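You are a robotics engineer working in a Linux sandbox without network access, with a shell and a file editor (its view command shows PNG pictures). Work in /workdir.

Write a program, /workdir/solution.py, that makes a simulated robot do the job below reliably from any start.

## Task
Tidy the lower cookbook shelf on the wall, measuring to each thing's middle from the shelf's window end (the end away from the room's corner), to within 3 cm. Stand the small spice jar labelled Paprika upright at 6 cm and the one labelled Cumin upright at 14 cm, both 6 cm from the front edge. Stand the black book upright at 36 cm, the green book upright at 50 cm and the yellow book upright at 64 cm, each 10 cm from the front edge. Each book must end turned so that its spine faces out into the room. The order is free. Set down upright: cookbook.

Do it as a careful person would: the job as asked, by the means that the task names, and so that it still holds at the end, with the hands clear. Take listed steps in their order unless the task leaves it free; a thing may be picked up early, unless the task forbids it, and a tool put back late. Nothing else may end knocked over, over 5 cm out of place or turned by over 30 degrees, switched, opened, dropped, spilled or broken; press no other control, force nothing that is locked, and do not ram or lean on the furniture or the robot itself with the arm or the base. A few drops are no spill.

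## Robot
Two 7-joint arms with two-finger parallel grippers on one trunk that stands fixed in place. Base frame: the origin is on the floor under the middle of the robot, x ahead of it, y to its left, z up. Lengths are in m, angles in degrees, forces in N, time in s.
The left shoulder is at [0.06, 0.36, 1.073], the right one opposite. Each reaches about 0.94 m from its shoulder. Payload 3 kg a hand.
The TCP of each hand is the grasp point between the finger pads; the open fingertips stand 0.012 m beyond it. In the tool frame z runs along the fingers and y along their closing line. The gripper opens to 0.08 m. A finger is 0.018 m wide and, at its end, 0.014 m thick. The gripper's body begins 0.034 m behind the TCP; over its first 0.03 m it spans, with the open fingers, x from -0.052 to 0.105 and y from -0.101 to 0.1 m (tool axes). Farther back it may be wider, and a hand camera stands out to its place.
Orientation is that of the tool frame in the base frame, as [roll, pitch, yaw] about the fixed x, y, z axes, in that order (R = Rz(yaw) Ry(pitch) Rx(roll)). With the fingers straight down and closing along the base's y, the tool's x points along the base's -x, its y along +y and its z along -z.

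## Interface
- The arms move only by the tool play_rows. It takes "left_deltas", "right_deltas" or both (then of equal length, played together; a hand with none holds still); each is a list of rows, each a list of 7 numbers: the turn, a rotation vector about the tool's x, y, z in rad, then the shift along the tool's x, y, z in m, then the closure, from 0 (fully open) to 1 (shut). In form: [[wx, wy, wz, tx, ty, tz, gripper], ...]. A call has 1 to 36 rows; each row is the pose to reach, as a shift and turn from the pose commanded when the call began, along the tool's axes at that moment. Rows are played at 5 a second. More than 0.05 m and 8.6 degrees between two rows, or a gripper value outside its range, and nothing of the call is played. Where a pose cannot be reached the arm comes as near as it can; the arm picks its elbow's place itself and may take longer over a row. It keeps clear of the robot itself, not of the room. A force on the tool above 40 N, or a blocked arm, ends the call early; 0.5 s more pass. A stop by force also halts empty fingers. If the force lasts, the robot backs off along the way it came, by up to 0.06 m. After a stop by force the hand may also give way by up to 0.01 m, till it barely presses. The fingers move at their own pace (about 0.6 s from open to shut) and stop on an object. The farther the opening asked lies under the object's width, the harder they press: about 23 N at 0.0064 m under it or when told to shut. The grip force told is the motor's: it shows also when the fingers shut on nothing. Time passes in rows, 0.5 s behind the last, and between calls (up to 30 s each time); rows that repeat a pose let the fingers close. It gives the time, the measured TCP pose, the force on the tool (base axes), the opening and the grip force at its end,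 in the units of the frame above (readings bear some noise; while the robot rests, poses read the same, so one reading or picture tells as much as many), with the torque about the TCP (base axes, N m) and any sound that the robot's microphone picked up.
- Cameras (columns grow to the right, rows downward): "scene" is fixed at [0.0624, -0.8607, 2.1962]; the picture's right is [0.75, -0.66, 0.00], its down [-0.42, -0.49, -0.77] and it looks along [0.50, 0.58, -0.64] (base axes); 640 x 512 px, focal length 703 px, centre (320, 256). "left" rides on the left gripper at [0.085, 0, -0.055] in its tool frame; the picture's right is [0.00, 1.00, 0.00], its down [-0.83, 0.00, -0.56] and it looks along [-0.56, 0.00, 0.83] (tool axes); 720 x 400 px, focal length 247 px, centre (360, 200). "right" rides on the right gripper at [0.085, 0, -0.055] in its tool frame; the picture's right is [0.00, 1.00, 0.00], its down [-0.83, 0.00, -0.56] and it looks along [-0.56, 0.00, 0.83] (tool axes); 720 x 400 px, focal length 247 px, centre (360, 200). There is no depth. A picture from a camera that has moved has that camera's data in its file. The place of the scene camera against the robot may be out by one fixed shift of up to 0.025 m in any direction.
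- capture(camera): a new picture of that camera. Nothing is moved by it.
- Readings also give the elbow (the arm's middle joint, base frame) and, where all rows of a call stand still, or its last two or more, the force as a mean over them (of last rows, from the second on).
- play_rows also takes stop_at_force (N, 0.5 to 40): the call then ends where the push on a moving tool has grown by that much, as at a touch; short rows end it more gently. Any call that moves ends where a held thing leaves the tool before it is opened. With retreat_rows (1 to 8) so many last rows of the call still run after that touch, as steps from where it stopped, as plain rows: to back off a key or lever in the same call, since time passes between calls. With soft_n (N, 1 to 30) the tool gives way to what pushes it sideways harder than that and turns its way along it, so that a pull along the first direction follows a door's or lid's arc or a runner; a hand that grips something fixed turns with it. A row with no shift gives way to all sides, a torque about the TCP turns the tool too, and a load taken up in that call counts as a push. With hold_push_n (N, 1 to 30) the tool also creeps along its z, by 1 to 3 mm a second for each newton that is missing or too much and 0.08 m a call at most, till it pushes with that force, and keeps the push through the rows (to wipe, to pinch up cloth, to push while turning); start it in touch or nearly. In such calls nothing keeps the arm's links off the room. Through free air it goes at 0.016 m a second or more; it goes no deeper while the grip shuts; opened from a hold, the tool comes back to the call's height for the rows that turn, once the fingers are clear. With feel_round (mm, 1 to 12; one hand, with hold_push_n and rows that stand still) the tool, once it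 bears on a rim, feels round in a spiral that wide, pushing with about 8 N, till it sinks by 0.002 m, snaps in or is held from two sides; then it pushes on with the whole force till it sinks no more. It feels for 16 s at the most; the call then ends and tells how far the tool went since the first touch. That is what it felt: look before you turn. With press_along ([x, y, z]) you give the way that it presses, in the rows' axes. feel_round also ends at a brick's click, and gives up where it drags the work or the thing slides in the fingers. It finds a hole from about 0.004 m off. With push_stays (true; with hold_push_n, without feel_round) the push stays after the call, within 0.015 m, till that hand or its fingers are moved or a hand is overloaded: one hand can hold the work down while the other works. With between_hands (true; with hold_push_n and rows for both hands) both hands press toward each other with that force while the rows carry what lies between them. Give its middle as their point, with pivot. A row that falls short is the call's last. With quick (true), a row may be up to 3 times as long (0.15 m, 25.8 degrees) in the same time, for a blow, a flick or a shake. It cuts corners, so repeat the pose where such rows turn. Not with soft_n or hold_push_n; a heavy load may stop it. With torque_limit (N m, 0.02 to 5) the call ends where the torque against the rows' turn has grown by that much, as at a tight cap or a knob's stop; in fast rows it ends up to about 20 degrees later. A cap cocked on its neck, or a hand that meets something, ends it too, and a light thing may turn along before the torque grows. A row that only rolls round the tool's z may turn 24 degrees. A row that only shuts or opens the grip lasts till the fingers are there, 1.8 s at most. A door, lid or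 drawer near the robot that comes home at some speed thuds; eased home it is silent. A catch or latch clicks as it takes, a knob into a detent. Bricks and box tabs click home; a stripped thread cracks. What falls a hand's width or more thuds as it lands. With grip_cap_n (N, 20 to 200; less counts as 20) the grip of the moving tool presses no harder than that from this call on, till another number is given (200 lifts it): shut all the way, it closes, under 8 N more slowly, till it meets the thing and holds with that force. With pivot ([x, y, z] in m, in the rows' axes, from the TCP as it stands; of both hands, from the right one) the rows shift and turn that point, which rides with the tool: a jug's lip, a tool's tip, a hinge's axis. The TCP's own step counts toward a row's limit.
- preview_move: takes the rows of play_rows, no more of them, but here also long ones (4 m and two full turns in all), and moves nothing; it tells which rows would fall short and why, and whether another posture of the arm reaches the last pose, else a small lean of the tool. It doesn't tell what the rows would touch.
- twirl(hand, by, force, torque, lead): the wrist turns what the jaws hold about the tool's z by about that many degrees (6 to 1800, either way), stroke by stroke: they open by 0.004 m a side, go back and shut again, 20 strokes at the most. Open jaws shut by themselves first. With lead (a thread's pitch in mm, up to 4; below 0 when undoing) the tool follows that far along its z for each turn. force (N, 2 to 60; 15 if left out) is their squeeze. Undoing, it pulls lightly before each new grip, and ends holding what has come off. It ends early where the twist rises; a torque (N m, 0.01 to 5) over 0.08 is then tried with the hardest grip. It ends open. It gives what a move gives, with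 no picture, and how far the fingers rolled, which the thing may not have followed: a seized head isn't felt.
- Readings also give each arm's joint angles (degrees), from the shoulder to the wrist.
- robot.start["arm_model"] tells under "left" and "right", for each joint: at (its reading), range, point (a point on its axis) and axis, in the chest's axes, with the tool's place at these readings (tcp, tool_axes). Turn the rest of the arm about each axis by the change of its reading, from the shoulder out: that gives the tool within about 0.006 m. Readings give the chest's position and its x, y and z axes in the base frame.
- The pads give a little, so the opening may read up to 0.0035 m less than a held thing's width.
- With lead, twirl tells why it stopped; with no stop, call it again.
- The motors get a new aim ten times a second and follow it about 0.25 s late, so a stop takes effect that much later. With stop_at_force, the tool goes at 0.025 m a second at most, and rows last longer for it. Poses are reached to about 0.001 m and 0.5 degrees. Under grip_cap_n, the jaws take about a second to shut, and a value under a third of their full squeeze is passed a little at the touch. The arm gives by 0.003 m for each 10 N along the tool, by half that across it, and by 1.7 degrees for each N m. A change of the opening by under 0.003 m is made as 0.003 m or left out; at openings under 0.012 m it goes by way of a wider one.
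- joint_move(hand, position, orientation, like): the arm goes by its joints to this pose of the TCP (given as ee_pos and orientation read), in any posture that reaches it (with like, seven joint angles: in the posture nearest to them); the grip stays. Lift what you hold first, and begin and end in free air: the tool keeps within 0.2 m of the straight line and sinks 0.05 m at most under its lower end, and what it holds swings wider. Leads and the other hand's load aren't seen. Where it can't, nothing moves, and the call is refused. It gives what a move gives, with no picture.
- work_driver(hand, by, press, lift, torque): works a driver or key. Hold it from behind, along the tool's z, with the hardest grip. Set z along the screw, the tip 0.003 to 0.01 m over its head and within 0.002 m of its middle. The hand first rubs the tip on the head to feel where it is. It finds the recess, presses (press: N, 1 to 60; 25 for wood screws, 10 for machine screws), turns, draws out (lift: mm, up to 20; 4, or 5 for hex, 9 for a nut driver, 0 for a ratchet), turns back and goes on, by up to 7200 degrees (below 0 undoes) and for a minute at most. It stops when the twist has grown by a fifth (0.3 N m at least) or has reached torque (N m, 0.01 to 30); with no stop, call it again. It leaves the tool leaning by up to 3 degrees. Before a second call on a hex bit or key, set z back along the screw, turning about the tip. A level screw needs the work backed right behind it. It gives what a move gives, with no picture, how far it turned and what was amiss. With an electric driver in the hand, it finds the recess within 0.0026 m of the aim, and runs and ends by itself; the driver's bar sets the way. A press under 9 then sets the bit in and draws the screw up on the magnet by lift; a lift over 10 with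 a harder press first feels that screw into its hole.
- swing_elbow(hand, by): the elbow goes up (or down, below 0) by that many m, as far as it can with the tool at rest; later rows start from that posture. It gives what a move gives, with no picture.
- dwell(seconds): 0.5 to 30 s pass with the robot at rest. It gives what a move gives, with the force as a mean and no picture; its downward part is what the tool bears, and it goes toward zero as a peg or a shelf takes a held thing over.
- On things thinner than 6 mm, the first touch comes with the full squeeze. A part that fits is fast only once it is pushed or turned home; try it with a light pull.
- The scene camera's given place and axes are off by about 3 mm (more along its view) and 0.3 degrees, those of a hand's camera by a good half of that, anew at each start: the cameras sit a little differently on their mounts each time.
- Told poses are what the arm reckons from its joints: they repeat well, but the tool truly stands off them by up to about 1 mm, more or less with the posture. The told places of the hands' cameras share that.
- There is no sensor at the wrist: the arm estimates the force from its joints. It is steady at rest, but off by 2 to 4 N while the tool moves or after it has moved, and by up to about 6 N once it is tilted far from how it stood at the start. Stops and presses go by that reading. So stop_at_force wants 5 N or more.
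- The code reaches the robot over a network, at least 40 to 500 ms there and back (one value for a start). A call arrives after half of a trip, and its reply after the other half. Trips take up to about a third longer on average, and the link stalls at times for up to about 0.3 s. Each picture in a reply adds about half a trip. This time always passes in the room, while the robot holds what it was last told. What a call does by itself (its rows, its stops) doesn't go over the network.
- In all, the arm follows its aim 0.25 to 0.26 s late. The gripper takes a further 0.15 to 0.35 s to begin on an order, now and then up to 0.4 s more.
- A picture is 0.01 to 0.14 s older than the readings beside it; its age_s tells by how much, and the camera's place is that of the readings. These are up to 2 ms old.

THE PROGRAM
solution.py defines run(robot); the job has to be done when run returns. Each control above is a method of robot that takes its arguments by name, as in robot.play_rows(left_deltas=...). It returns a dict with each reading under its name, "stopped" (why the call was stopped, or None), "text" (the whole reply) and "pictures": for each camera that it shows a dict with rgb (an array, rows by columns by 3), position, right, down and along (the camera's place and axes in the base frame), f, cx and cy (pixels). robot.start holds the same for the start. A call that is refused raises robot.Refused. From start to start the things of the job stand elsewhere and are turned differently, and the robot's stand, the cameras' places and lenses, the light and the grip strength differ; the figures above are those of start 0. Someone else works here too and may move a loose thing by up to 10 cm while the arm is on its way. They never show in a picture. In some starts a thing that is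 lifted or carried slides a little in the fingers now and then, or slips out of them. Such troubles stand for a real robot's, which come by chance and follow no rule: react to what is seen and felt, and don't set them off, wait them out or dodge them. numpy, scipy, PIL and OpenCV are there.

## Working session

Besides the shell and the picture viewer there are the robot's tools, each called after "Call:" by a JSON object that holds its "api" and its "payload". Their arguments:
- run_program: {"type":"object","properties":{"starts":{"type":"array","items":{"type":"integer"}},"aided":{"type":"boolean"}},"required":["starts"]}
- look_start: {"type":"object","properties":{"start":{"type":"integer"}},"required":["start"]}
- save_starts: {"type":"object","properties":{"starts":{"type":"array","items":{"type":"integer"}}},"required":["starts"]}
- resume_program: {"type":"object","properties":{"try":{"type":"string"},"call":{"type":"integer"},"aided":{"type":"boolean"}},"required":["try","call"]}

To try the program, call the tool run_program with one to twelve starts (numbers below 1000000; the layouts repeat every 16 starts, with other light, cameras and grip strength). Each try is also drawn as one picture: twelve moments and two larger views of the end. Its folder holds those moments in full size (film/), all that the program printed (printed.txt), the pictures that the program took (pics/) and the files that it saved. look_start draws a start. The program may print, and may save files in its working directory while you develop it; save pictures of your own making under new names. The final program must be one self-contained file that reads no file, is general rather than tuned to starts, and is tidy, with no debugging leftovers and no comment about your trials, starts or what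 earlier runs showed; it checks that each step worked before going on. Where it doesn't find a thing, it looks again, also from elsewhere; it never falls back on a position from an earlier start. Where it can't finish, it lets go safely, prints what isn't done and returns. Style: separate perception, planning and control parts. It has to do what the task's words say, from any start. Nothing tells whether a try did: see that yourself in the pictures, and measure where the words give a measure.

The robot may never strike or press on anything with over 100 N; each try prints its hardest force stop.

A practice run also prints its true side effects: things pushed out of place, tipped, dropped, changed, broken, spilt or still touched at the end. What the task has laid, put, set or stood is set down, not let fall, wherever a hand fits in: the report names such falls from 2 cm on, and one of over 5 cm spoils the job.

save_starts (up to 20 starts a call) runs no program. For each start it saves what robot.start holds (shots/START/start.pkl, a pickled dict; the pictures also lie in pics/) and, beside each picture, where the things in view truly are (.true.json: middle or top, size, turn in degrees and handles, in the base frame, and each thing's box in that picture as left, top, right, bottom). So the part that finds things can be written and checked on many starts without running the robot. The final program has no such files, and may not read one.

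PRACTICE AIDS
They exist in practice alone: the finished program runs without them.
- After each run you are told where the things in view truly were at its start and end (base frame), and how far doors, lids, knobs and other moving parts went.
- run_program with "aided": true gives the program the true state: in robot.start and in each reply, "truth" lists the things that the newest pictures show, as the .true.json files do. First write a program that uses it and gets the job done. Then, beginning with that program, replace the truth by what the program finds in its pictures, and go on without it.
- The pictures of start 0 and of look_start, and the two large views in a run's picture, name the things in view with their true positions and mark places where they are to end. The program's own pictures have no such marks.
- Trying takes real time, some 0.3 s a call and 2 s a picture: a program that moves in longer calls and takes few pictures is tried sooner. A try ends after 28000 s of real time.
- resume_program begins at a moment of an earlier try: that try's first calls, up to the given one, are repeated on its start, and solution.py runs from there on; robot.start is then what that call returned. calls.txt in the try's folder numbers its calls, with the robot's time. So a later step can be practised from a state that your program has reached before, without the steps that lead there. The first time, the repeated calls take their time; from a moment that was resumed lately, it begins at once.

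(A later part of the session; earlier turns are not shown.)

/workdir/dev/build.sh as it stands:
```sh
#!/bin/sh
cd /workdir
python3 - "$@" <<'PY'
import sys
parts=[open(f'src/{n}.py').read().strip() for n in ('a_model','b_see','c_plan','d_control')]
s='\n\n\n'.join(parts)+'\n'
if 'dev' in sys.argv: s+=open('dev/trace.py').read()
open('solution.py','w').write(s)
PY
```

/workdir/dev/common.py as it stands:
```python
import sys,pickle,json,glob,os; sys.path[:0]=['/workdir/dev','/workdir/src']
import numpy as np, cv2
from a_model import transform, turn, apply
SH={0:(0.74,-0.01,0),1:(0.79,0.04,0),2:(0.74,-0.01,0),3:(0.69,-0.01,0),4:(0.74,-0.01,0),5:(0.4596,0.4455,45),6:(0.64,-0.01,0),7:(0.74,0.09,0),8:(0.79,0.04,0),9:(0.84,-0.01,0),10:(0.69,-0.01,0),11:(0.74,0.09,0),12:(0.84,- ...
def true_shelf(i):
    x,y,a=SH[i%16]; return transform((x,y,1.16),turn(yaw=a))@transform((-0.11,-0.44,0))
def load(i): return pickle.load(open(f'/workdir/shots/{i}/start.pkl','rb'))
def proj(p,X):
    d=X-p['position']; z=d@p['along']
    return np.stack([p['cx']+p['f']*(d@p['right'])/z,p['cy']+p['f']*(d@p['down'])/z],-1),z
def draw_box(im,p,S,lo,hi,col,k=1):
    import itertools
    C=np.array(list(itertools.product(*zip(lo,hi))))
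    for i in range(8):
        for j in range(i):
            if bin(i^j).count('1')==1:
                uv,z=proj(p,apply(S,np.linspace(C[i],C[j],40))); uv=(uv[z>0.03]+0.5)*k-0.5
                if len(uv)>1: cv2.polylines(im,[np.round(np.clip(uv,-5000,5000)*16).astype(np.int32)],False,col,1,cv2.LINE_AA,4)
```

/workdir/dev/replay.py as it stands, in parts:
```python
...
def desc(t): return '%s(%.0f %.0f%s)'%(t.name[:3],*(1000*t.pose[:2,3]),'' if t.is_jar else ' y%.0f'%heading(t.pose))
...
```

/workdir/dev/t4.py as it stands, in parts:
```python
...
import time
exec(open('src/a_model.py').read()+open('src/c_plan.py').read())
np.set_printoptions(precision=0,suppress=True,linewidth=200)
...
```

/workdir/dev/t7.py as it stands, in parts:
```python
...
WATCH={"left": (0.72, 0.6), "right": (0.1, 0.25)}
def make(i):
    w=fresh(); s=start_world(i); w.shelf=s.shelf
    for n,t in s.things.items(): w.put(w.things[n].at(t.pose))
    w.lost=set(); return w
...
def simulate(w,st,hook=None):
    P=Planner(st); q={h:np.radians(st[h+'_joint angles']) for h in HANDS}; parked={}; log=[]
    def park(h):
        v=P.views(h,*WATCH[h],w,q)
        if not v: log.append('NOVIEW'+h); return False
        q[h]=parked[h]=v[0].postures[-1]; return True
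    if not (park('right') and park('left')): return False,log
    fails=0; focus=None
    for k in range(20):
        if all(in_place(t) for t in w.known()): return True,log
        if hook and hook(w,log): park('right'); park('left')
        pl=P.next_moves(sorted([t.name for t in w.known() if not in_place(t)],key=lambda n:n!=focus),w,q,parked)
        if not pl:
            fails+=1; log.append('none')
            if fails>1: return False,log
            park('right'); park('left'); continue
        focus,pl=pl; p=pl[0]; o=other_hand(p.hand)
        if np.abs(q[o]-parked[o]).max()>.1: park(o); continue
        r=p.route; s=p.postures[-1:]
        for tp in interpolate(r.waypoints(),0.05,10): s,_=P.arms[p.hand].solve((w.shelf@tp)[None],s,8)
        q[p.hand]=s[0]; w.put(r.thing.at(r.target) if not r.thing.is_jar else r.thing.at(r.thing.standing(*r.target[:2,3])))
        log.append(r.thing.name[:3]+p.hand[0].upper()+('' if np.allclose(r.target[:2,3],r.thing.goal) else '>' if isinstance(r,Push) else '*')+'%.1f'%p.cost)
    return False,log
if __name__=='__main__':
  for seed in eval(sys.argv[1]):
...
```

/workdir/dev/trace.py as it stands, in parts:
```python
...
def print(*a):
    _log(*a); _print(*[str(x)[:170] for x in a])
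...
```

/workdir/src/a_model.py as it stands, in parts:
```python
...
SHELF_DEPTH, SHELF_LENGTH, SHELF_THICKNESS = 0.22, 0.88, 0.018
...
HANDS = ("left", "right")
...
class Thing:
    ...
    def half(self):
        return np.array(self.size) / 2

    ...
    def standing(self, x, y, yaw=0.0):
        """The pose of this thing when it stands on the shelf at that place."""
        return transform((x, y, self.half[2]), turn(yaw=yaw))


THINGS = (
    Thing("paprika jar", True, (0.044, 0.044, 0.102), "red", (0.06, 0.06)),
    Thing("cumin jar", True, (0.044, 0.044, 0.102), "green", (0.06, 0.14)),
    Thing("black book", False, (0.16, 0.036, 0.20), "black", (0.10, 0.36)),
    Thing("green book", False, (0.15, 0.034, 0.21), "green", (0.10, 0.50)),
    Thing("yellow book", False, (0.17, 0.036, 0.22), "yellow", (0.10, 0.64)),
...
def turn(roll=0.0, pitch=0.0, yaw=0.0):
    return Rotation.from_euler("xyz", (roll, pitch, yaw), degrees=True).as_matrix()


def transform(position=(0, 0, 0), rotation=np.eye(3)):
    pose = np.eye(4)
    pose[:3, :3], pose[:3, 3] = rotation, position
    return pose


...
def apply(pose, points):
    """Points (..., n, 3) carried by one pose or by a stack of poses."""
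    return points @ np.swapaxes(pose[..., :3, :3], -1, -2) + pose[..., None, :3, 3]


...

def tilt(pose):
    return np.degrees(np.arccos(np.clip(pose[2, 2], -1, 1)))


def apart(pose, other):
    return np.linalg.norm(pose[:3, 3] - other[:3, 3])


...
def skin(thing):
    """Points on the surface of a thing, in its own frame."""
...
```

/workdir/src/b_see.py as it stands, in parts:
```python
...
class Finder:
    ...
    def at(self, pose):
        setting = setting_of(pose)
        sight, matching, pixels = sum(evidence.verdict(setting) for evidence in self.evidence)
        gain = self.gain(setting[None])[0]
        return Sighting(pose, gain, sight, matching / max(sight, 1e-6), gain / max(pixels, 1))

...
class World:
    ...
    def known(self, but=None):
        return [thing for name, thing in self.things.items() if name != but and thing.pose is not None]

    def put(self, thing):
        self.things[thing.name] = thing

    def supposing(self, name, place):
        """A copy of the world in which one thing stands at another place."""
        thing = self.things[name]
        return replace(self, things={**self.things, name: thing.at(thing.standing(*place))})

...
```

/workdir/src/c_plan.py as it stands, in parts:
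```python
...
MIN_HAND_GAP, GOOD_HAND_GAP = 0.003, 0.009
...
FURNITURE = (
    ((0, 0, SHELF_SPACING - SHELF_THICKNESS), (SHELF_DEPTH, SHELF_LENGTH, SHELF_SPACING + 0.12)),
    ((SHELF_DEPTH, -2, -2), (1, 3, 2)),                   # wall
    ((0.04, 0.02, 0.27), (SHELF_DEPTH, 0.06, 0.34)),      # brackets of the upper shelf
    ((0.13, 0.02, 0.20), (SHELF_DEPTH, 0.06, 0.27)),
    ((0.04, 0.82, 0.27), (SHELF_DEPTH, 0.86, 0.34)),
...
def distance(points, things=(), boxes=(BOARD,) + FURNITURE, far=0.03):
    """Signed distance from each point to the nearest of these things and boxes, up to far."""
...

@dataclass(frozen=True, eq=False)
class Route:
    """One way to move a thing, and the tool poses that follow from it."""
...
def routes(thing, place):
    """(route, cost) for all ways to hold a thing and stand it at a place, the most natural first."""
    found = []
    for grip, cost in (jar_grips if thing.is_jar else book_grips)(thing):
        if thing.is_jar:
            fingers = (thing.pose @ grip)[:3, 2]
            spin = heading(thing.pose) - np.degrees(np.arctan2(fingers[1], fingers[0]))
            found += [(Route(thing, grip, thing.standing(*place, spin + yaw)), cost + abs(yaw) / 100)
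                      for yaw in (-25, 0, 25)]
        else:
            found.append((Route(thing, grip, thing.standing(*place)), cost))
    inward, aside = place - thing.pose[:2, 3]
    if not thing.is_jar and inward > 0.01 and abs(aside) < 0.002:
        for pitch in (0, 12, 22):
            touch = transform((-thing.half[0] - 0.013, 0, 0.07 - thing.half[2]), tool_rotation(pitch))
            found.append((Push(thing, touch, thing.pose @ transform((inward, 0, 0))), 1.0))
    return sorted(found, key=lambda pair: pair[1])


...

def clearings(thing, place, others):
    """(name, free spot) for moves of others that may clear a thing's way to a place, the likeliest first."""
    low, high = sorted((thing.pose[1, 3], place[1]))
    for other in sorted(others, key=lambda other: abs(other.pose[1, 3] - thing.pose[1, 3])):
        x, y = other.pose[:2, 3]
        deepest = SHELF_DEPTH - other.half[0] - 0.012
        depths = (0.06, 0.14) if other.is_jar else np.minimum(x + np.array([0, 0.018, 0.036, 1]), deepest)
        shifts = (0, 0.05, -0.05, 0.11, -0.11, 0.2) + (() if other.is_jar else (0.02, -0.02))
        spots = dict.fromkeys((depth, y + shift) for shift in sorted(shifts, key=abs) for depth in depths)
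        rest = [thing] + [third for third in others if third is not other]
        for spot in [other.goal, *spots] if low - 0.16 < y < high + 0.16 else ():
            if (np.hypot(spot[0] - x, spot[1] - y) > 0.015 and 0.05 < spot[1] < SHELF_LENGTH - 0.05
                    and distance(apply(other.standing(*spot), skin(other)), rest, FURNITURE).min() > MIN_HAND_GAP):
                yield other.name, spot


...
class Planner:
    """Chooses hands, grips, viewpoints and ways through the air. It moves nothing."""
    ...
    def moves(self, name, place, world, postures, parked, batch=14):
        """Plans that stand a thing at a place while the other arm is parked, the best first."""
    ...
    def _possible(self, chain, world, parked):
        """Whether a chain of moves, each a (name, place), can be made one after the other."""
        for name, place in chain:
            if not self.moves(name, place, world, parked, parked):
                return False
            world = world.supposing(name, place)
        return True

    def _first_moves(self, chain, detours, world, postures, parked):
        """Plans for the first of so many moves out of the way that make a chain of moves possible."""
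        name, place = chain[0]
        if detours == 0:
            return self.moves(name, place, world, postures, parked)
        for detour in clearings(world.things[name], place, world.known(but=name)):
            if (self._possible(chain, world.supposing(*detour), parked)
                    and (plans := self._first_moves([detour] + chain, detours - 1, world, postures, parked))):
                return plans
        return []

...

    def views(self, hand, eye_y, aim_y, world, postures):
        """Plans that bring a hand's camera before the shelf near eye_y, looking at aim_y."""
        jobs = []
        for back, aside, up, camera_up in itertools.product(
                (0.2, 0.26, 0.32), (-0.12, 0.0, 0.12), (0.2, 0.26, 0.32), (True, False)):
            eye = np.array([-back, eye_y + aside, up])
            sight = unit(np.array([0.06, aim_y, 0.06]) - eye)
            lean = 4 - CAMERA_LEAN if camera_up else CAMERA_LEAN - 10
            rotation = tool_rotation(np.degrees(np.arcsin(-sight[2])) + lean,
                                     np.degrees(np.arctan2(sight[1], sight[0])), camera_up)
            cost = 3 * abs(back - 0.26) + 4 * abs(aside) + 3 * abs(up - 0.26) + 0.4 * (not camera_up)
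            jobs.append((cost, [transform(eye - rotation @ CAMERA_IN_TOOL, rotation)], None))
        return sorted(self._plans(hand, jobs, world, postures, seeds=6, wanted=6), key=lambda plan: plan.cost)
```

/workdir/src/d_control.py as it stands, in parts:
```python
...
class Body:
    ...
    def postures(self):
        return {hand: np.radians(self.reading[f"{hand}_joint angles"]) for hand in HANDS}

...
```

Call:
{"api": "run_program", "payload": {"starts": [2,5,9,11], "aided": true}}

```text
start 2: the program ran to its end; ended at 400 s after 185 calls; force stops 0; side effects: none; picture: runs/016_start2/film.png
truly, at the start (base frame, m): paprika jar middle [0.686, -0.224, 1.209], turned -23.0 degrees; lower cookbook shelf top [0.74, -0.01, 1.16], turned 90.0 degrees; cumin jar middle [0.667, -0.108, 1.209], turned 86.0 degrees; cookbook middle [0.715, 0.153, 1.26], turned -90.0 degrees; cookbook middle [0.71, 0.239, 1.265], turned -90.0 degrees; cookbook middle [0.72, 0.329, 1.27], turned -90.0 degrees; cumin jar flip lid middle [0.668, -0.108, 1.261], turned to -0.0 degrees (shut 0.0, open 125.0); woven basket middle [0.714, -0.26, 1.57], turned -90.0 degrees; paprika jar flip lid middle [0.686, -0.225, 1.261], turned to -0.0 degrees (shut 0.0, open 125.0)
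truly, at the end (base frame, m): paprika jar middle [0.693, -0.387, 1.209], turned -53.0 degrees; cumin jar middle [0.695, -0.309, 1.209], turned 86.0 degrees; cookbook middle [0.735, -0.09, 1.26], turned -90.0 degrees; cookbook middle [0.735, 0.051, 1.265], turned -90.0 degrees; cookbook middle [0.727, 0.191, 1.27], turned -90.0 degrees; cumin jar flip lid middle [0.696, -0.309, 1.261], turned to -0.0 degrees (shut 0.0, open 125.0); woven basket middle [0.714, -0.26, 1.57], turned -90.0 degrees; cookbook middle [0.729, 0.297, 1.531], turned -88.0 degrees; paprika jar flip lid middle [0.693, -0.388, 1.261], turned to -0.0 degrees (shut 0.0, open 125.0)
truly, parts that move: cumin jar flip lid turns from 0 (shut) to 125 (open) degrees: -0 at the start, -0 to -0 on the way, -0 at the end; paprika jar flip lid turns from 0 (shut) to 125 (open) degrees: -0 at the start, -0 to -0 on the way, -0 at the end; waffle iron lid turns from 0 (shut) to 100 (open) degrees: -0 at the start, -0 to -0 on the way, -0 at the end
SURVEY pap(56 225) cum(37 343) bla(85 604 y0) gre(79 689 y0) yel(89 780 y0)
FALSIFY cum(37 343) -> cum(29 390) skip 0
MOVE pap right c0.9 p12 y-15 up z0.065 d0.019 
Looking again: the cumin jar seems to have moved
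SURVEY pap(56 226) cum(36 343) bla(85 604 y-0) gre(79 689 y0) yel(89 780 y0)
MOVE pap right c1.2 p22 y30 up z0.069 d0.020 
FALSIFY bla(85 604 y-0) -> bla(82 519 y0) skip 0
MOVE cum right c0.4 p12 y0 up z0.065 d0.019 
Looking again: the black book seems to have moved
SURVEY pap(63 61) cum(36 343) bla(85 604 y-0) gre(79 689 y0) yel(89 780 y0)
MOVE cum right c0.5 p12 y0 up z0.065 d0.019 
FALSIFY bla(85 604 y-0) -> bla(104 579 y0) skip 0
MOVE bla right c2.4 p-0 y0 up z0.100 d0.011 
Looking again: the black book is not where it was
SURVEY pap(63 61) cum(64 140) bla(86 604 y-0) gre(79 689 y0) yel(89 780 y0)
MOVE bla right c0.6 p-0 y-0 up z0.100 d0.023 
FALSIFY gre(79 689 y0) -> gre(85 652 y0) skip 0
MOVE gre right c0.3 p-0 y0 up z0.100 d0.029 
Looking again: the green book is not where it was
SURVEY pap(64 61) cum(64 140) bla(105 360 y-0) gre(80 689 y-0) yel(89 780 y0)
MOVE gre right c0.6 p-0 y-0 up z0.100 d0.023 
FALSIFY yel(89 780 y0) -> yel(72 749 y0) skip 0
MOVE yel right c1.4 p-0 y0 up z0.100 d0.011 
Looking again: the yellow book is not where it was
SURVEY pap(63 61) cum(64 140) bla(105 361 y0) gre(102 501 y1) yel(90 779 y-0)
MOVE yel left c1.5 p22 y-0 up z0.175 d0.019 
SURVEY pap(63 62) cum(64 140) bla(105 361 y0) gre(103 500 y1) yel(96 641 y1)
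Done: both jars and all three books stand in their places.
END cpu 79 real 809

start 5: the program ran to its end; ended at 495 s after 214 calls; force stops 0; side effects: none; picture: runs/016_start5/film.png
truly, at the start (base frame, m): paprika jar middle [0.521, 0.322, 1.209], turned 16.0 degrees; lower cookbook shelf top [0.46, 0.445, 1.16], turned 135.0 degrees; cumin jar middle [0.407, 0.45, 1.209], turned -135.0 degrees; cookbook middle [0.327, 0.543, 1.26], turned -45.0 degrees; cookbook middle [0.262, 0.6, 1.265], turned -45.0 degrees; cookbook middle [0.206, 0.671, 1.27], turned -45.0 degrees; cumin jar flip lid middle [0.406, 0.451, 1.261], turned to -0.0 degrees (shut 0.0, open 125.0); paprika jar flip lid middle [0.521, 0.321, 1.261], turned to -0.0 degrees (shut 0.0, open 125.0); cookbook middle [0.235, 0.655, 1.531], turned -43.0 degrees; woven basket middle [0.618, 0.25, 1.57], turned -45.0 degrees
truly, at the end (base frame, m): paprika jar middle [0.695, 0.144, 1.209], turned -29.0 degrees; cumin jar middle [0.635, 0.199, 1.209], turned -175.0 degrees; cookbook middle [0.512, 0.383, 1.26], turned -45.0 degrees; cookbook middle [0.407, 0.478, 1.265], turned -45.0 degrees; cookbook middle [0.309, 0.58, 1.27], turned -45.0 degrees; cookbook middle [0.235, 0.655, 1.531], turned -43.0 degrees; cumin jar flip lid middle [0.635, 0.2, 1.261], turned to -0.0 degrees (shut 0.0, open 125.0); paprika jar flip lid middle [0.695, 0.143, 1.261], turned to -0.0 degrees (shut 0.0, open 125.0); woven basket middle [0.618, 0.25, 1.57], turned -45.0 degrees
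truly, parts that move: cumin jar flip lid turns from 0 (shut) to 125 (open) degrees: -0 at the start, -0 to -0 on the way, -0 at the end; paprika jar flip lid turns from 0 (shut) to 125 (open) degrees: -0 at the start, -0 to -0 on the way, -0 at the end; waffle iron lid turns from 0 (shut) to 100 (open) degrees: -0 at the start, -0 to -0 on the way, -0 at the end
SURVEY pap(67 309) cum(74 481) bla(86 604 y0) gre(79 688 y1) yel(89 779 y0)
FALSIFY pap(67 309) -> pap(40 223) skip 0
MOVE pap right c1.1 p12 y15 up z0.065 d0.019 
Looking again: the paprika jar is not where it was
SURVEY pap(67 309) cum(74 481) bla(86 604 y0) gre(79 688 y1) yel(89 779 y0)
MOVE pap right c1.0 p12 y45 up z0.065 d0.020 
FALSIFY cum(74 481) -> cum(61 422) skip 1
MOVE cum right c1.6 p12 y0 up z0.065 d0.019 
Looking again: the cumin jar is not where it was
SURVEY pap(64 58) cum(74 481) bla(86 604 y0) gre(80 689 y1) yel(89 779 y0)
MOVE cum right c1.8 p22 y15 up z0.069 d0.019 
FALSIFY bla(86 604 y0) -> bla(82 549 y0) skip 1
MOVE bla right c0.5 p-0 y0 up z0.100 d0.029 
Looking again: the black book is not where it was
SURVEY pap(63 59) cum(58 140) bla(86 604 y0) gre(79 688 y1) yel(89 779 y0)
MOVE bla right c1.3 p-0 y0 up z0.100 d0.017 
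FALSIFY gre(79 688 y1) -> gre(94 711 y0) skip 1
MOVE yel left c3.0 p40 y0 down z0.202 d0.011 ASIDE [0.107 0.779]
Looking again: the green book seems to have moved
SURVEY pap(62 58) cum(58 140) bla(106 359 y0) gre(80 689 y0) yel(89 779 y0)
MOVE gre left c2.9 p40 y0 down z0.192 d0.011 
FALSIFY yel(89 779 y0) -> yel(90 742 y0) skip 1
MOVE yel left c2.1 p40 y0 down z0.202 d0.023 
Looking again: the yellow book is not where it was
SURVEY pap(62 59) cum(58 140) bla(106 360 y-0) gre(95 500 y1) yel(89 779 y0)
MOVE yel left c2.2 p40 y0 down z0.202 d0.023 
SURVEY pap(62 59) cum(58 140) bla(106 360 y-0) gre(95 499 y1) yel(97 641 y2)
Done: both jars and all three books stand in their places.
END cpu 92 real 985

start 9: the program ran to its end; ended at 425 s after 222 calls; force stops 0; side effects: none; picture: runs/016_start9/film.png
truly, at the start (base frame, m): paprika jar middle [0.793, -0.039, 1.209], turned 142.0 degrees; lower cookbook shelf top [0.84, -0.01, 1.16], turned 90.0 degrees; cumin jar middle [0.802, 0.05, 1.209], turned -135.0 degrees; cookbook middle [0.815, 0.153, 1.26], turned -90.0 degrees; cookbook middle [0.81, 0.239, 1.265], turned -90.0 degrees; cookbook middle [0.82, 0.329, 1.27], turned -90.0 degrees; woven basket middle [0.814, -0.26, 1.57], turned -90.0 degrees; paprika jar flip lid middle [0.794, -0.038, 1.261], turned to -0.0 degrees (shut 0.0, open 125.0)
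truly, at the end (base frame, m): paprika jar middle [0.787, -0.393, 1.209], turned 112.0 degrees; cumin jar middle [0.792, -0.313, 1.209], turned -180.0 degrees; cookbook middle [0.835, -0.093, 1.26], turned -90.0 degrees; cookbook middle [0.83, 0.045, 1.265], turned -90.0 degrees; cookbook middle [0.826, 0.187, 1.27], turned -89.0 degrees; cumin jar flip lid middle [0.792, -0.312, 1.261], turned to -0.0 degrees (shut 0.0, open 125.0); paprika jar flip lid middle [0.787, -0.393, 1.261], turned to -0.0 degrees (shut 0.0, open 125.0); cookbook middle [0.829, 0.297, 1.531], turned -88.0 degrees; woven basket middle [0.814, -0.26, 1.57], turned -90.0 degrees
truly, parts that move: paprika jar flip lid turns from 0 (shut) to 125 (open) degrees: -0 at the start, -0 to -0 on the way, -0 at the end; cumin jar flip lid turns from 0 (shut) to 125 (open) degrees: -0 at the start, -0 to -0 on the way, -0 at the end; waffle iron lid turns from 0 (shut) to 100 (open) degrees: -0 at the start, -0 to -0 on the way, -0 at the end
SURVEY pap(61 416) cum(69 503) bla(83 607 y0) gre(78 691 y0) yel(88 781 y0)
FALSIFY pap(61 416) -> pap(87 380) skip 1
MOVE pap right c1.0 p12 y60 up z0.065 d0.021 
Looking again: the paprika jar is not where it was
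SURVEY pap(61 416) cum(69 503) bla(83 607 y0) gre(78 691 y0) yel(88 781 y0)
MOVE pap right c1.0 p12 y30 up z0.065 d0.019 
FALSIFY cum(69 503) -> cum(82 536) skip 0
MOVE cum right c2.1 p12 y60 up z0.065 d0.021 
Looking again: the cumin jar is not where it was
SURVEY pap(55 60) cum(68 504) bla(83 607 y-0) gre(78 691 y0) yel(88 781 y0)
MOVE cum right c2.4 p12 y45 up z0.065 d0.020 
FALSIFY gre(78 691 y0) -> gre(94 672 y0) skip 0
MOVE bla left c1.3 p-0 y-0 up z0.100 d0.029 
Looking again: the green book seems to have moved
SURVEY pap(55 61) cum(58 140) bla(83 607 y-0) gre(78 691 y0) yel(88 781 y0)
MOVE bla left c0.9 p-0 y-0 up z0.100 d0.023 
FALSIFY gre(78 691 y0) -> gre(113 665 y0) skip 0
MOVE yel left c1.7 p34 y0 down z0.198 d0.021 ASIDE [0.106 0.781]
MOVE gre left c5.2 p-0 y0 up z0.100 d0.005 
Looking again: the green book is not where it was
SURVEY pap(55 61) cum(58 140) bla(104 361 y0) gre(78 692 y-0) yel(100 781 y0)
MOVE gre left c1.5 p34 y-0 down z0.188 d0.021 
FALSIFY yel(100 781 y0) -> yel(92 694 y0) skip 0
MOVE yel left c1.4 p34 y0 down z0.198 d0.021 
Looking again: the yellow book is not where it was
SURVEY pap(55 61) cum(59 140) bla(104 361 y-0) gre(95 498 y0) yel(100 781 y0)
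MOVE yel left c1.5 p34 y0 down z0.198 d0.021 
SURVEY pap(55 61) cum(59 140) bla(104 361 y-0) gre(95 498 y0) yel(91 640 y2)
Done: both jars and all three books stand in their places.
END cpu 100 real 946

start 11: the program ran to its end; ended at 343 s after 177 calls; force stops 0; side effects: none; picture: runs/016_start11/film.png
truly, at the start (base frame, m): paprika jar middle [0.688, 0.025, 1.209], turned 163.0 degrees; lower cookbook shelf top [0.74, 0.09, 1.16], turned 90.0 degrees; cumin jar middle [0.68, 0.191, 1.209], turned -91.0 degrees; cookbook middle [0.715, 0.253, 1.26], turned -90.0 degrees; cookbook middle [0.71, 0.339, 1.265], turned -90.0 degrees; cookbook middle [0.72, 0.429, 1.27], turned -90.0 degrees; woven basket middle [0.714, -0.16, 1.57], turned -90.0 degrees; paprika jar flip lid middle [0.688, 0.026, 1.261], turned to -0.0 degrees (shut 0.0, open 125.0); cumin jar flip lid middle [0.679, 0.191, 1.261], turned to -0.0 degrees (shut 0.0, open 125.0)
truly, at the end (base frame, m): paprika jar middle [0.683, -0.286, 1.209], turned 138.0 degrees; cumin jar middle [0.685, -0.205, 1.209], turned -131.0 degrees; cookbook middle [0.729, 0.012, 1.26], turned -91.0 degrees; cookbook middle [0.731, 0.154, 1.265], turned -91.0 degrees; cookbook middle [0.732, 0.293, 1.27], turned -91.0 degrees; cumin jar flip lid middle [0.685, -0.204, 1.261], turned to -0.0 degrees (shut 0.0, open 125.0); cookbook middle [0.729, 0.397, 1.531], turned -88.0 degrees; woven basket middle [0.714, -0.16, 1.57], turned -90.0 degrees; paprika jar flip lid middle [0.683, -0.285, 1.261], turned to -0.0 degrees (shut 0.0, open 125.0)
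truly, parts that move: paprika jar flip lid turns from 0 (shut) to 125 (open) degrees: -0 at the start, -0 to -0 on the way, -0 at the end; cumin jar flip lid turns from 0 (shut) to 125 (open) degrees: -0 at the start, -0 to -0 on the way, -0 at the end; waffle iron lid turns from 0 (shut) to 100 (open) degrees: -0 at the start, -0 to -0 on the way, -0 at the end
SURVEY pap(57 375) cum(48 540) bla(84 601 y0) gre(77 687 y1) yel(86 777 y0)
FALSIFY pap(57 375) -> pap(46 413) skip 1
MOVE pap right c0.6 p12 y0 up z0.065 d0.019 
Looking again: the paprika jar is not where it was
SURVEY pap(58 376) cum(47 540) bla(84 602 y0) gre(77 687 y1) yel(86 777 y0)
MOVE pap right c0.6 p12 y0 up z0.065 d0.019 
FALSIFY bla(84 602 y0) -> bla(105 618 y0) skip 1
MOVE cum right c0.8 p12 y15 up z0.065 d0.019 
FALSIFY bla(105 618 y0) -> bla(80 525 y0) skip 0
MOVE bla right c0.2 p-0 y0 up z0.100 d0.029 
Looking again: the cumin jar seems to have moved
SURVEY pap(52 64) cum(53 144) bla(88 606 y-2) gre(77 687 y1) yel(86 777 y0)
MOVE bla right c1.1 p-0 y-2 up z0.100 d0.011 
FALSIFY yel(86 777 y0) -> yel(71 754 y0) skip 1
MOVE gre left c4.9 p8 y1 up z0.100 d0.007 
FALSIFY yel(71 754 y0) -> yel(98 672 y0) skip 0
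MOVE yel left c0.5 p8 y0 up z0.100 d0.025 
Looking again: the yellow book is not where it was
SURVEY pap(54 64) cum(53 144) bla(102 364 y-0) gre(97 504 y1) yel(87 779 y0)
MOVE yel left c0.9 p8 y0 up z0.100 d0.025 
SURVEY pap(54 64) cum(53 144) bla(103 364 y0) gre(98 503 y1) yel(96 642 y1)
Done: both jars and all three books stand in their places.
END cpu 69 real 676
```

```bash
cd /workdir; cat > dev/t9.py <<'E'
"""offline: other stands, random jars in either order"""
from t7 import *
for seed in eval(sys.argv[1]):
    rng=np.random.default_rng(1000+seed); w=make(0)
    if seed%4==3: c=(.46+rng.choice([-.07,-.035,0,.035,.07]),.445+rng.choice([-.07,-.035,0,.035,.07])); yaw=45
    else: c=(rng.choice([.59,.64,.69,.74,.79,.84]),rng.choice([-.11,-.06,-.01,.04,.09,.14,.19])); yaw=0
    w.shelf=transform((*c,1.16),turn(yaw=yaw))@transform((-.11,-.44,0))
    while True:
        ys=rng.uniform(.2,.545,2)
        if abs(ys[0]-ys[1])>.07: break
    for T,y in zip(THINGS,ys): w.put(T.at(T.standing(rng.uniform(.024,.08),y)))
    d=[desc(t) for t in w.known()[:2]]; t=time.time(); ok,log=simulate(w,load(seed%16))
    print(seed,'(%.2f %.2f %d)'%(*c,yaw),'ok ' if ok else 'BAD',' '.join(log),'%.0fs'%(time.time()-t),*d,flush=True)
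E
(OMP_NUM_THREADS=1 timeout 570 python3 dev/t9.py "range(0,24)" > /tmp/t9a.txt & OMP_NUM_THREADS=1 timeout 570 python3 dev/t9.py "range(24,48)" > /tmp/t9b.txt; wait); cat /tmp/t9a.txt /tmp/t9b.txt | cut -c1-150
```

```text
0 (0.64 0.04 0) ok  papL0.7 cumL0.3 blaR0.6 greR0.5 yelL1.4 20s pap(35 270) cum(40 382)
1 (0.84 0.09 0) ok  cumR*1.4 papR0.8 cumR0.9 blaL1.9 greL1.8 yelL1.3 45s pap(35 496) cum(59 226)
2 (0.74 -0.01 0) ok  papR1.0 cumR0.5 blaR0.4 greR0.5 yelL1.4 14s pap(46 323) cum(43 458)
3 (0.43 0.38 45) BAD papR1.3 cumR1.3 blaR2.2 greR1.2 none greL*3.7 greL2.9 none 191s pap(61 289) cum(66 371)
4 (0.79 -0.11 0) ok  papR1.4 cumR1.0 blaL0.6 greL0.6 yelL1.5 16s pap(71 331) cum(31 414)
5 (0.69 -0.11 0) ok  cumR*1.8 papR1.2 cumR0.9 blaL0.6 greL0.6 yelL0.9 32s pap(60 521) cum(71 299)
6 (0.74 -0.01 0) ok  cumR*2.7 papR1.6 cumR1.0 blaL0.7 greR1.3 yelL1.6 35s pap(37 407) cum(69 303)
7 (0.39 0.38 45) BAD papR1.2 cumR1.3 blaR0.8 greR1.2 blaR*0.7 greR*0.3 blaR0.7 greL3.0 greL*3.6 greL2.9 none none 205s pap(74 268) cum(49 403)
24 (0.74 -0.01 0) ok  cumR*3.5 papR1.6 cumR1.4 blaL0.6 greL1.2 yelL0.9 38s pap(26 505) cum(74 415)
25 (0.79 0.14 0) ok  cumR*2.7 papR1.3 cumR0.8 blaL1.8 greL1.9 yelL0.8 55s pap(38 417) cum(39 256)
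26 (0.74 -0.06 0) ok  cumR*1.9 papR0.5 cumR1.1 blaL0.6 greL0.8 yelL1.4 38s pap(26 405) cum(56 267)
27 (0.49 0.38 45) BAD papR0.6 cumL1.6 blaL1.6 greR1.0 none none 113s pap(80 204) cum(44 513)
28 (0.74 0.14 0) ok  papL0.5 cumL0.4 blaL1.8 greL1.6 yelL0.9 11s pap(34 333) cum(71 433)
29 (0.74 0.14 0) ok  cumR*2.3 papL0.6 cumR1.4 blaL1.5 greL0.8 yelL0.7 53s pap(34 484) cum(45 217)
30 (0.69 -0.06 0) ok  papR0.7 cumR0.8 blaR0.5 greR0.4 yelR0.3 9s pap(56 209) cum(79 480)
31 (0.53 0.48 45) BAD cumR1.2 none none 175s pap(62 528) cum(35 428)
32 (0.69 0.19 0) ok  papL0.4 cumL1.2 blaL1.8 greL1.1 yelL0.9 9s pap(64 281) cum(58 544)
33 (0.74 0.14 0) ok  cumL*1.9 papL0.5 cumR0.6 blaL1.5 greL0.7 yelL0.8 28s pap(40 506) cum(46 409)
34 (0.74 0.19 0) ok  papR0.6 cumR0.5 blaL2.4 greL1.8 yelL0.9 13s pap(62 254) cum(75 377)
```

```bash
cd /workdir; cat > dev/t10.py <<'E'
"""offline: turned stands, each thing alone (others at their start or goal)"""
from t7 import *
def case(d,lat,yaw,seed=5):
    w=make(seed); w.shelf=transform(rotation=turn(yaw=yaw))@transform((d-.11,lat-.44,1.16))
    st=load(seed); P=Planner(st); q={h:np.radians(st[h+'_joint angles']) for h in HANDS}; out=[]
    for h in ('right','left'):
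        v=P.views(h,*WATCH[h],w,q)
        if not v: out.append('NOVIEW'+h)
        else: q[h]=v[0].postures[-1]
    for T in THINGS:
        pl=P.moves(T.name,T.goal,w,q,q); out.append(T.name[:3]+(pl[0].hand[0].upper()+'%.1f'%pl[0].cost if pl else '-NONE'))
        w.put(T.at(T.standing(*T.goal)))
    return out
if __name__=='__main__':
  yaw=int(sys.argv[1])
  for d in (.59,.64,.69,.74,.79):
    for lat in (-.06,-.01,.04,.09):
        t=time.time(); print(d,lat,yaw,*case(d,lat,yaw),'%.0fs'%(time.time()-t),flush=True)
E
(OMP_NUM_THREADS=1 timeout 570 python3 dev/t10.py 45 > /tmp/a.txt & OMP_NUM_THREADS=1 timeout 570 python3 dev/t10.py -45 > /tmp/b.txt; wait); cat /tmp/a.txt /tmp/b.txt
```

```text
0.59 -0.06 45 papR1.4 cumL1.6 blaR1.6 greR1.1 yelL3.2 16s
0.59 -0.01 45 papR1.3 cumL1.6 blaR1.1 greR3.9 yelL3.2 17s
0.59 0.04 45 papR1.2 cumR1.6 blaR1.5 greL4.5 yelL3.8 14s
0.59 0.09 45 papR1.2 cumR1.5 blaL4.5 greL4.7 yelL4.7 16s
0.64 -0.06 45 papR0.8 cumL1.6 blaR1.4 greR2.3 yelL2.3 18s
0.64 -0.01 45 papR0.9 cumL1.6 blaR1.1 greL3.0 yelL2.5 15s
0.64 0.04 45 papR1.2 cumL1.7 blaL2.8 greL2.9 yelL2.4 15s
0.64 0.09 45 papR1.1 cumL1.9 blaL3.3 greL2.9 yelL2.6 14s
0.69 -0.06 45 papR1.4 cumL1.6 blaL1.6 greL2.0 yelL1.9 20s
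0.69 -0.01 45 papR1.2 cumL1.6 blaL1.8 greL2.1 yelL2.0 17s
0.69 0.04 45 papR1.1 cumL1.7 blaL2.0 greL2.2 yelL2.1 14s
0.69 0.09 45 papR1.4 cumL1.9 blaL2.2 greL2.3 yelL2.4 14s
0.74 -0.06 45 papR1.9 cumL1.6 blaL1.6 greL1.9 yelL1.4 17s
0.74 -0.01 45 papR2.5 cumL1.6 blaL1.6 greL1.9 yelL1.6 17s
0.74 0.04 45 papR4.2 cumL1.7 blaL1.6 greL2.0 yelL1.5 14s
0.74 0.09 45 pap-NONE cumL1.8 blaL1.7 greL2.0 yelL1.7 12s
0.79 -0.06 45 pap-NONE cumL1.5 blaL1.6 greL1.8 yelL1.3 11s
0.79 -0.01 45 pap-NONE cumL1.6 blaL1.6 greL1.8 yelL1.3 12s
0.79 0.04 45 pap-NONE cumL1.7 blaL1.6 greL1.8 yelL1.3 12s
0.79 0.09 45 pap-NONE cumL1.8 blaL1.6 greL1.8 yelL1.3 11s
0.59 -0.06 -45 papR1.8 cum-NONE blaL1.4 greL2.0 yelL1.5 14s
0.59 -0.01 -45 papR1.9 cum-NONE blaL2.1 greL1.9 yelL1.5 14s
0.59 0.04 -45 papR2.4 cum-NONE blaL1.9 greL2.0 yelL1.2 12s
0.59 0.09 -45 papR3.5 cumL1.9 blaR1.8 greL2.0 yelL1.3 19s
0.64 -0.06 -45 papR1.4 cumR4.8 blaL1.7 greL2.0 yelL1.3 15s
0.64 -0.01 -45 papR1.6 cum-NONE blaR1.8 greL1.9 yelL1.3 14s
0.64 0.04 -45 papR2.1 cum-NONE blaR1.9 greL1.7 yelL1.4 14s
0.64 0.09 -45 pap-NONE cum-NONE blaR1.4 greL1.7 yelL1.2 12s
0.69 -0.06 -45 papR1.2 cumR4.2 blaR1.8 greL2.4 yelL1.4 15s
0.69 -0.01 -45 papR1.5 cumR4.2 blaR1.7 greL2.2 yelL1.5 16s
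0.69 0.04 -45 papR1.9 cumR4.8 blaR1.7 greL2.3 yelL1.6 15s
0.69 0.09 -45 papR3.8 cum-NONE blaR1.4 greR2.2 yelL1.8 14s
0.74 -0.06 -45 papR1.4 cumR2.7 blaR1.7 gre-NONE yelL2.6 18s
0.74 -0.01 -45 papR1.3 cumR3.7 blaR1.7 greR3.3 yelL2.4 20s
0.74 0.04 -45 papR1.7 cumR2.6 blaR1.7 greR2.9 yelL2.2 20s
0.74 0.09 -45 papR2.1 cumR3.1 blaR1.4 greR2.6 yelL2.2 18s
0.79 -0.06 -45 papR1.1 cumR2.3 blaR1.4 greR1.4 yelR1.9 13s
0.79 -0.01 -45 papR1.5 cumR2.1 blaR1.3 greR2.6 yel-NONE 14s
0.79 0.04 -45 papR1.3 cumR1.6 blaR1.4 greR3.5 yelL7.7 11s
0.79 0.09 -45 papR1.3 cumR1.6 blaR1.4 greR3.4 yelL7.3 11s
```

```bash
cd /workdir; python3 - <<'E'
p='src/c_plan.py'; s=open(p).read()
old=s[s.index('def clearings('):s.index('@dataclass(frozen=True, eq=False)\nclass Plan:')]
new='''def detours(thing, place, others):
    """(name, free spot) for moves that may open a thing's way to a place, the likeliest first:
    a neighbour makes room, or the thing goes part of the way so that the other hand can take it on."""
    start = thing.pose[:2, 3]
    low, high = sorted((start[1], place[1]))
    choices = []
    for other in sorted(others, key=lambda other: abs(other.pose[1, 3] - start[1])):
        x, y = other.pose[:2, 3]
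        if low - 0.16 < y < high + 0.16:
            deepest = SHELF_DEPTH - other.half[0] - 0.012
            depths = (0.06, 0.14) if other.is_jar else np.minimum(x + np.array([0, 0.018, 0.036, 1]), deepest)
            shifts = (0, 0.05, -0.05, 0.11, -0.11, 0.2) + (() if other.is_jar else (0.02, -0.02))
            spots = dict.fromkeys((depth, y + shift) for shift in sorted(shifts, key=abs) for depth in depths)
            choices += [(other, spot) for spot in (other.goal, *spots)]
    choices += [(thing, tuple(start + share * (place - start))) for share in (0.5, 0.25, 0.75)]
    for mover, spot in choices:
        pose, rest = mover.standing(*spot), [third for third in (thing, *others) if third is not mover]
        if (apart(pose, mover.pose) > 0.015 and 0.05 < spot[1] < SHELF_LENGTH - 0.05
                and distance(apply(pose, skin(mover)), rest, FURNITURE).min() > MIN_HAND_GAP):
            yield mover.name, spot


'''
s=s.replace(old,new)
old=s[s.index('    def _first_moves('):s.index('    def views(')]
new='''    def _first_moves(self, chain, count, world, postures, parked):
        """Plans for the first of so many detours that make a chain of moves possible."""
        name, place = chain[0]
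        if count == 0:
            return self.moves(name, place, world, postures, parked)
        for detour in detours(world.things[name], place, world.known(but=name)):
            if (self._possible(chain, world.supposing(*detour), parked)
                    and (plans := self._first_moves([detour] + chain, count - 1, world, postures, parked))):
                return plans
        return []

    def next_moves(self, names, world, postures, parked):
        """(name, plans) for the first of these things that can be brought nearer to its place, or None."""
        for name, count in itertools.product(names, range(3)):
            if plans := self._first_moves([(name, world.things[name].goal)], count, world, postures, parked):
                return name, plans
        return None

'''
s=s.replace(old,new); open(p,'w').write(s)
E
cat > dev/t11.py <<'E'
from t7 import *
for d,lat,yaw,seed in eval(sys.argv[1]):
    w=make(seed); w.shelf=transform(rotation=turn(yaw=yaw))@transform((d-.11,lat-.44,1.16)); t=time.time()
    ok,log=simulate(w,load(seed)); print(d,lat,yaw,'ok ' if ok else 'BAD',*log,'%.0fs'%(time.time()-t),flush=True)
E
(OMP_NUM_THREADS=1 timeout 560 python3 dev/t11.py "[(.64,-.01,-45,5),(.59,-.01,-45,5),(.74,-.06,-45,5)]" > /tmp/a.txt 2>&1 & (OMP_NUM_THREADS=1 timeout 280 python3 dev/t11.py "[(.69,.09,-45,5),(.64,.04,-45,5)]"; OMP_NUM_THREADS=1 timeout 280 python3 dev/t7.py 16,22,62,68,106) > /tmp/b.txt 2>&1; wait); cat /tmp/a.txt /tmp/b.txt | cut -c1-170
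```

```text
0.69 0.09 -45 BAD papR3.8 none none 262s
16 0 ok  bla yelL*2.6 greR>1.3 blaR1.6 yelL*3.3 greL3.9 yelL0.6 60s 
22 6 ok  gre yelR>1.4 greR1.0 yelL1.4 11s 
62 14 ok  gre blaR0.9 yelL>2.5 greL1.5 yelL0.7 13s 
68 4 ok  bla yelL*2.6 greR>1.3 blaR0.7 yelL>2.9 greL3.9 yelL0.6 57s 
106 10 ok  bla greR>1.3 blaR0.7 yelL*1.5 greR1.7 yelL1.5 21s 
```

```bash
cd /workdir; sed -i 's/for yaw in (-25, 0, 25)\]/for yaw in (-50, -25, 0, 25, 50)]/' src/c_plan.py
cat > dev/t12.py <<'E'
from t10 import *
for a in eval(sys.argv[1]):
    t=time.time(); print(*a,*case(*a),'%.0fs'%(time.time()-t),flush=True)
E
(OMP_NUM_THREADS=1 timeout 500 python3 dev/t12.py "[(.64,-.01,-45),(.59,-.01,-45),(.69,.09,-45),(.64,.04,-45),(.69,-.01,-45)]" > /tmp/a.txt 2>&1 & OMP_NUM_THREADS=1 timeout 500 python3 dev/t12.py "[(.74,.09,45),(.79,-.01,45),(.64,-.01,45),(.74,-.01,0),(.84,-.01,0),(.89,-.01,0),(.89,.09,0),(.54,-.01,0)]" > /tmp/b.txt 2>&1; wait); cat /tmp/a.txt /tmp/b.txt | cut -c1-170
```

```text
0.64 -0.01 -45 papR1.6 cum-NONE blaR1.8 greL1.9 yelL1.3 15s
0.59 -0.01 -45 papR1.9 cum-NONE blaL2.2 greL2.0 yelL1.3 14s
0.69 0.09 -45 papR2.6 cumR1.6 blaR1.4 greL1.8 yelL1.8 15s
0.64 0.04 -45 papR2.2 cum-NONE blaR1.9 greL1.9 yelL1.3 16s
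0.69 -0.01 -45 papR1.5 cum-NONE blaR1.7 greL2.2 yelL1.5 17s
0.74 0.09 45 pap-NONE cumL1.8 blaL1.7 greL2.0 yelL1.6 13s
0.79 -0.01 45 pap-NONE cumL1.6 blaL1.7 greL1.8 yelL1.3 11s
0.64 -0.01 45 papR0.9 cumL1.6 blaR1.1 greL2.9 yelL2.5 17s
0.74 -0.01 0 papR1.1 cumR1.5 blaR0.6 greR0.6 yelL1.3 16s
0.84 -0.01 0 papR1.1 cumR1.7 blaL0.8 greL2.2 yelL1.5 16s
0.89 -0.01 0 papR1.2 cumR1.4 blaL1.0 greL2.3 yelL1.4 15s
0.89 0.09 0 papR0.8 cum-NONE blaL1.7 greL1.7 yelL1.4 10s
0.54 -0.01 0 papL0.9 cumL0.6 blaR1.0 greR0.8 yelR0.8 11s
```

```bash
cd /workdir; dev/build.sh; python3 -c "import solution"; python3 -m pyflakes solution.py 2>&1 | head; awk 'length>120{print FILENAME": "FNR": "length}' solution.py; wc -l solution.py; grep -n "clearings\|open(\|truth" solution.py; python3 - <<'E'
import ast,re
s=open('/workdir/solution.py').read(); t=ast.parse(s)
names=set()
for n in ast.walk(t):
    if isinstance(n,(ast.FunctionDef,ast.ClassDef)): names.add(n.name)
    if isinstance(n,ast.Name) and isinstance(n.ctx,ast.Store): names.add(n.id)
    if isinstance(n,ast.Attribute) and isinstance(n.ctx,ast.Store): names.add(n.attr)
print([n for n in names if len(re.findall(r'\b'+n+r'\b',s))<2])
E
OMP_NUM_THREADS=1 timeout 500 python3 dev/t4.py 0 5 9 12 13 2>&1 | cut -c1-110
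```

```text
python3.13: No module named pyflakes
1379 solution.py
['tilt']
== start 0
  paprik right 1.08 p12 y45->25 up 1 z 0.065 d 0.020 [  1. -31.   7. 142. 101.  39.  71.] sl 26/32 ag 0.091/0.
  cumin  right 1.09 p22 y0->-25 up 1 z 0.069 d 0.019 [ -38.  -35.   57.  137.  -14.   -0. -135.] sl 26/28 ag 0
  black  left 0.72 p-0 y0->0 up 1 z 0.100 d 0.023 [  11.  -21.   12.  133. -131.   30.  -40.] sl 33/29 ag 0.07
  green  right 0.89 p-0 y0->0 up 1 z 0.100 d 0.023 [-73. -66.  90.  85. -18.  22. -96.] sl 33/27 ag 0.100/0.08
  yellow left 1.67 p8 y0->0 up 1 z 0.100 d 0.025 [  43.  -35.  -39.  135. -136.   17.  -62.] sl 28/19 ag 0.065
== start 5
  paprik right 0.85 p12 y45->25 up 1 z 0.065 d 0.020 [ 28.  -1.  21. 112.  97.  40.  71.] sl 42/38 ag 0.095/0.
  cumin  left 1.62 p12 y30->-50 up 1 z 0.065 d 0.019 [ 36. -44.  13. 149. -60. 113. -67.] sl 25/20 ag 0.144/0.
  black  right 1.14 p-0 y0->0 up 1 z 0.100 d 0.023 [  55.   33.   39.   78. -122.   50.  -72.] sl 40/27 ag 0.0
  green  left 3.29 p40 y0->0 up 0 z 0.192 d 0.011 [ -9. -87.  -6. 139. -31.  83.  25.] sl 12/12 ag 0.118/0.140
  yellow left 3.09 p40 y0->0 up 0 z 0.202 d 0.023 [ -5. -89. -13. 132. -38.  88.  18.] sl 10/10 ag 0.142/0.144
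== start 9
  paprik right 1.07 p12 y30->-0 up 1 z 0.065 d 0.019 [-64. -33.  82. 113. 128.  23.  80.] sl 36/27 ag 0.072/0.
  cumin  right 1.67 p12 y45->-0 up 1 z 0.065 d 0.020 [-66. -32.  86. 110. 123.  34.  82.] sl 30/23 ag 0.075/0.
  black  left 0.81 p-0 y0->0 up 1 z 0.100 d 0.023 [   6.   -4.   13.  116. -136.   28.  -39.] sl 28/27 ag 0.07
  green  left 2.13 p8 y0->0 up 1 z 0.100 d 0.019 [   3.   -7.    5.  114. -137.   12.  -40.] sl 27/26 ag 0.045
  yellow left 1.67 p34 y0->0 up 0 z 0.198 d 0.021 [ 12. -12.  -8. 107.  -9.  29.   9.] sl 55/57 ag 0.081/0.068
== start 12
  paprik right 0.98 p12 y60->25 up 1 z 0.065 d 0.021 [ -1. -10.  19. 121.  99.  43.  71.] sl 30/43 ag 0.082/0.
  cumin  right 1.59 p22 y15->-25 up 1 z 0.069 d 0.019 [-22.  13.  58. 101. -85.  23. -98.] sl 41/51 ag 0.055/0
  black  right 0.7 p-0 y0->0 up 1 z 0.100 d 0.023 [   8.   35.   54.   83. -125.   64.  -75.] sl 39/32 ag 0.07
  green  left 2.17 p40 y0->0 up 0 z 0.192 d 0.011 [ 11.  -8.   1. 100. -15.  40.  19.] sl 73/55 ag 0.101/0.067
  yellow left 1.54 p34 y0->0 up 0 z 0.198 d 0.021 [ 15. -12. -11. 107. -10.  29.   9.] sl 62/57 ag 0.083/0.068
== start 13
  paprik right 1.02 p22 y0->-25 up 1 z 0.069 d 0.019 [ 50. -45. -19. 147. -85.  38. -97.] sl 27/21 ag 0.093/0.
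  cumin  left 0.62 p12 y0->0 up 1 z 0.065 d 0.019 [ 37. -16.  15. 128. -91.  48. -69.] sl 46/46 ag 0.109/0.066
  black  right 0.56 p-0 y0->0 up 1 z 0.100 d 0.023 [  44.    4.   20.  111. -103.   67.  -63.] sl 30/30 ag 0.1
  green  right 0.68 p-0 y0->0 up 1 z 0.100 d 0.023 [  44.   19.   27.   93. -105.   75.  -69.] sl 33/47 ag 0.0
  yellow right 0.67 p-0 y0->0 up 1 z 0.100 d 0.029 [  50.   38.   32.   68. -111.   80.  -78.] sl 44/46 ag 0.0
```

```bash
cd /workdir; python3 - <<'E'
p='src/a_model.py'; s=open(p).read()
s=s.replace('''def tilt(pose):
    return np.degrees(np.arccos(np.clip(pose[2, 2], -1, 1)))


''','')
open(p,'w').write(s)
E
dev/build.sh; python3 -c "import solution"; grep -n "tilt" solution.py; md5sum solution.py; tail -12 solution.py
```

```text
315fbe028f44468792f03dcb0dd475c0  solution.py
            except Trouble as trouble:
                print(f"The {hand} hand could not draw back: {trouble}")


def run(robot):
    tidier = Tidier(robot)
    try:
        tidier.work()
        print("Done: both jars and all three books stand in their places.")
    except (Stuck, Trouble) as reason:
        tidier.stand_clear()
        print(f"Stopped, as {reason}. Not in place: {', '.join(tidier.undone()) or 'nothing known'}.")
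```

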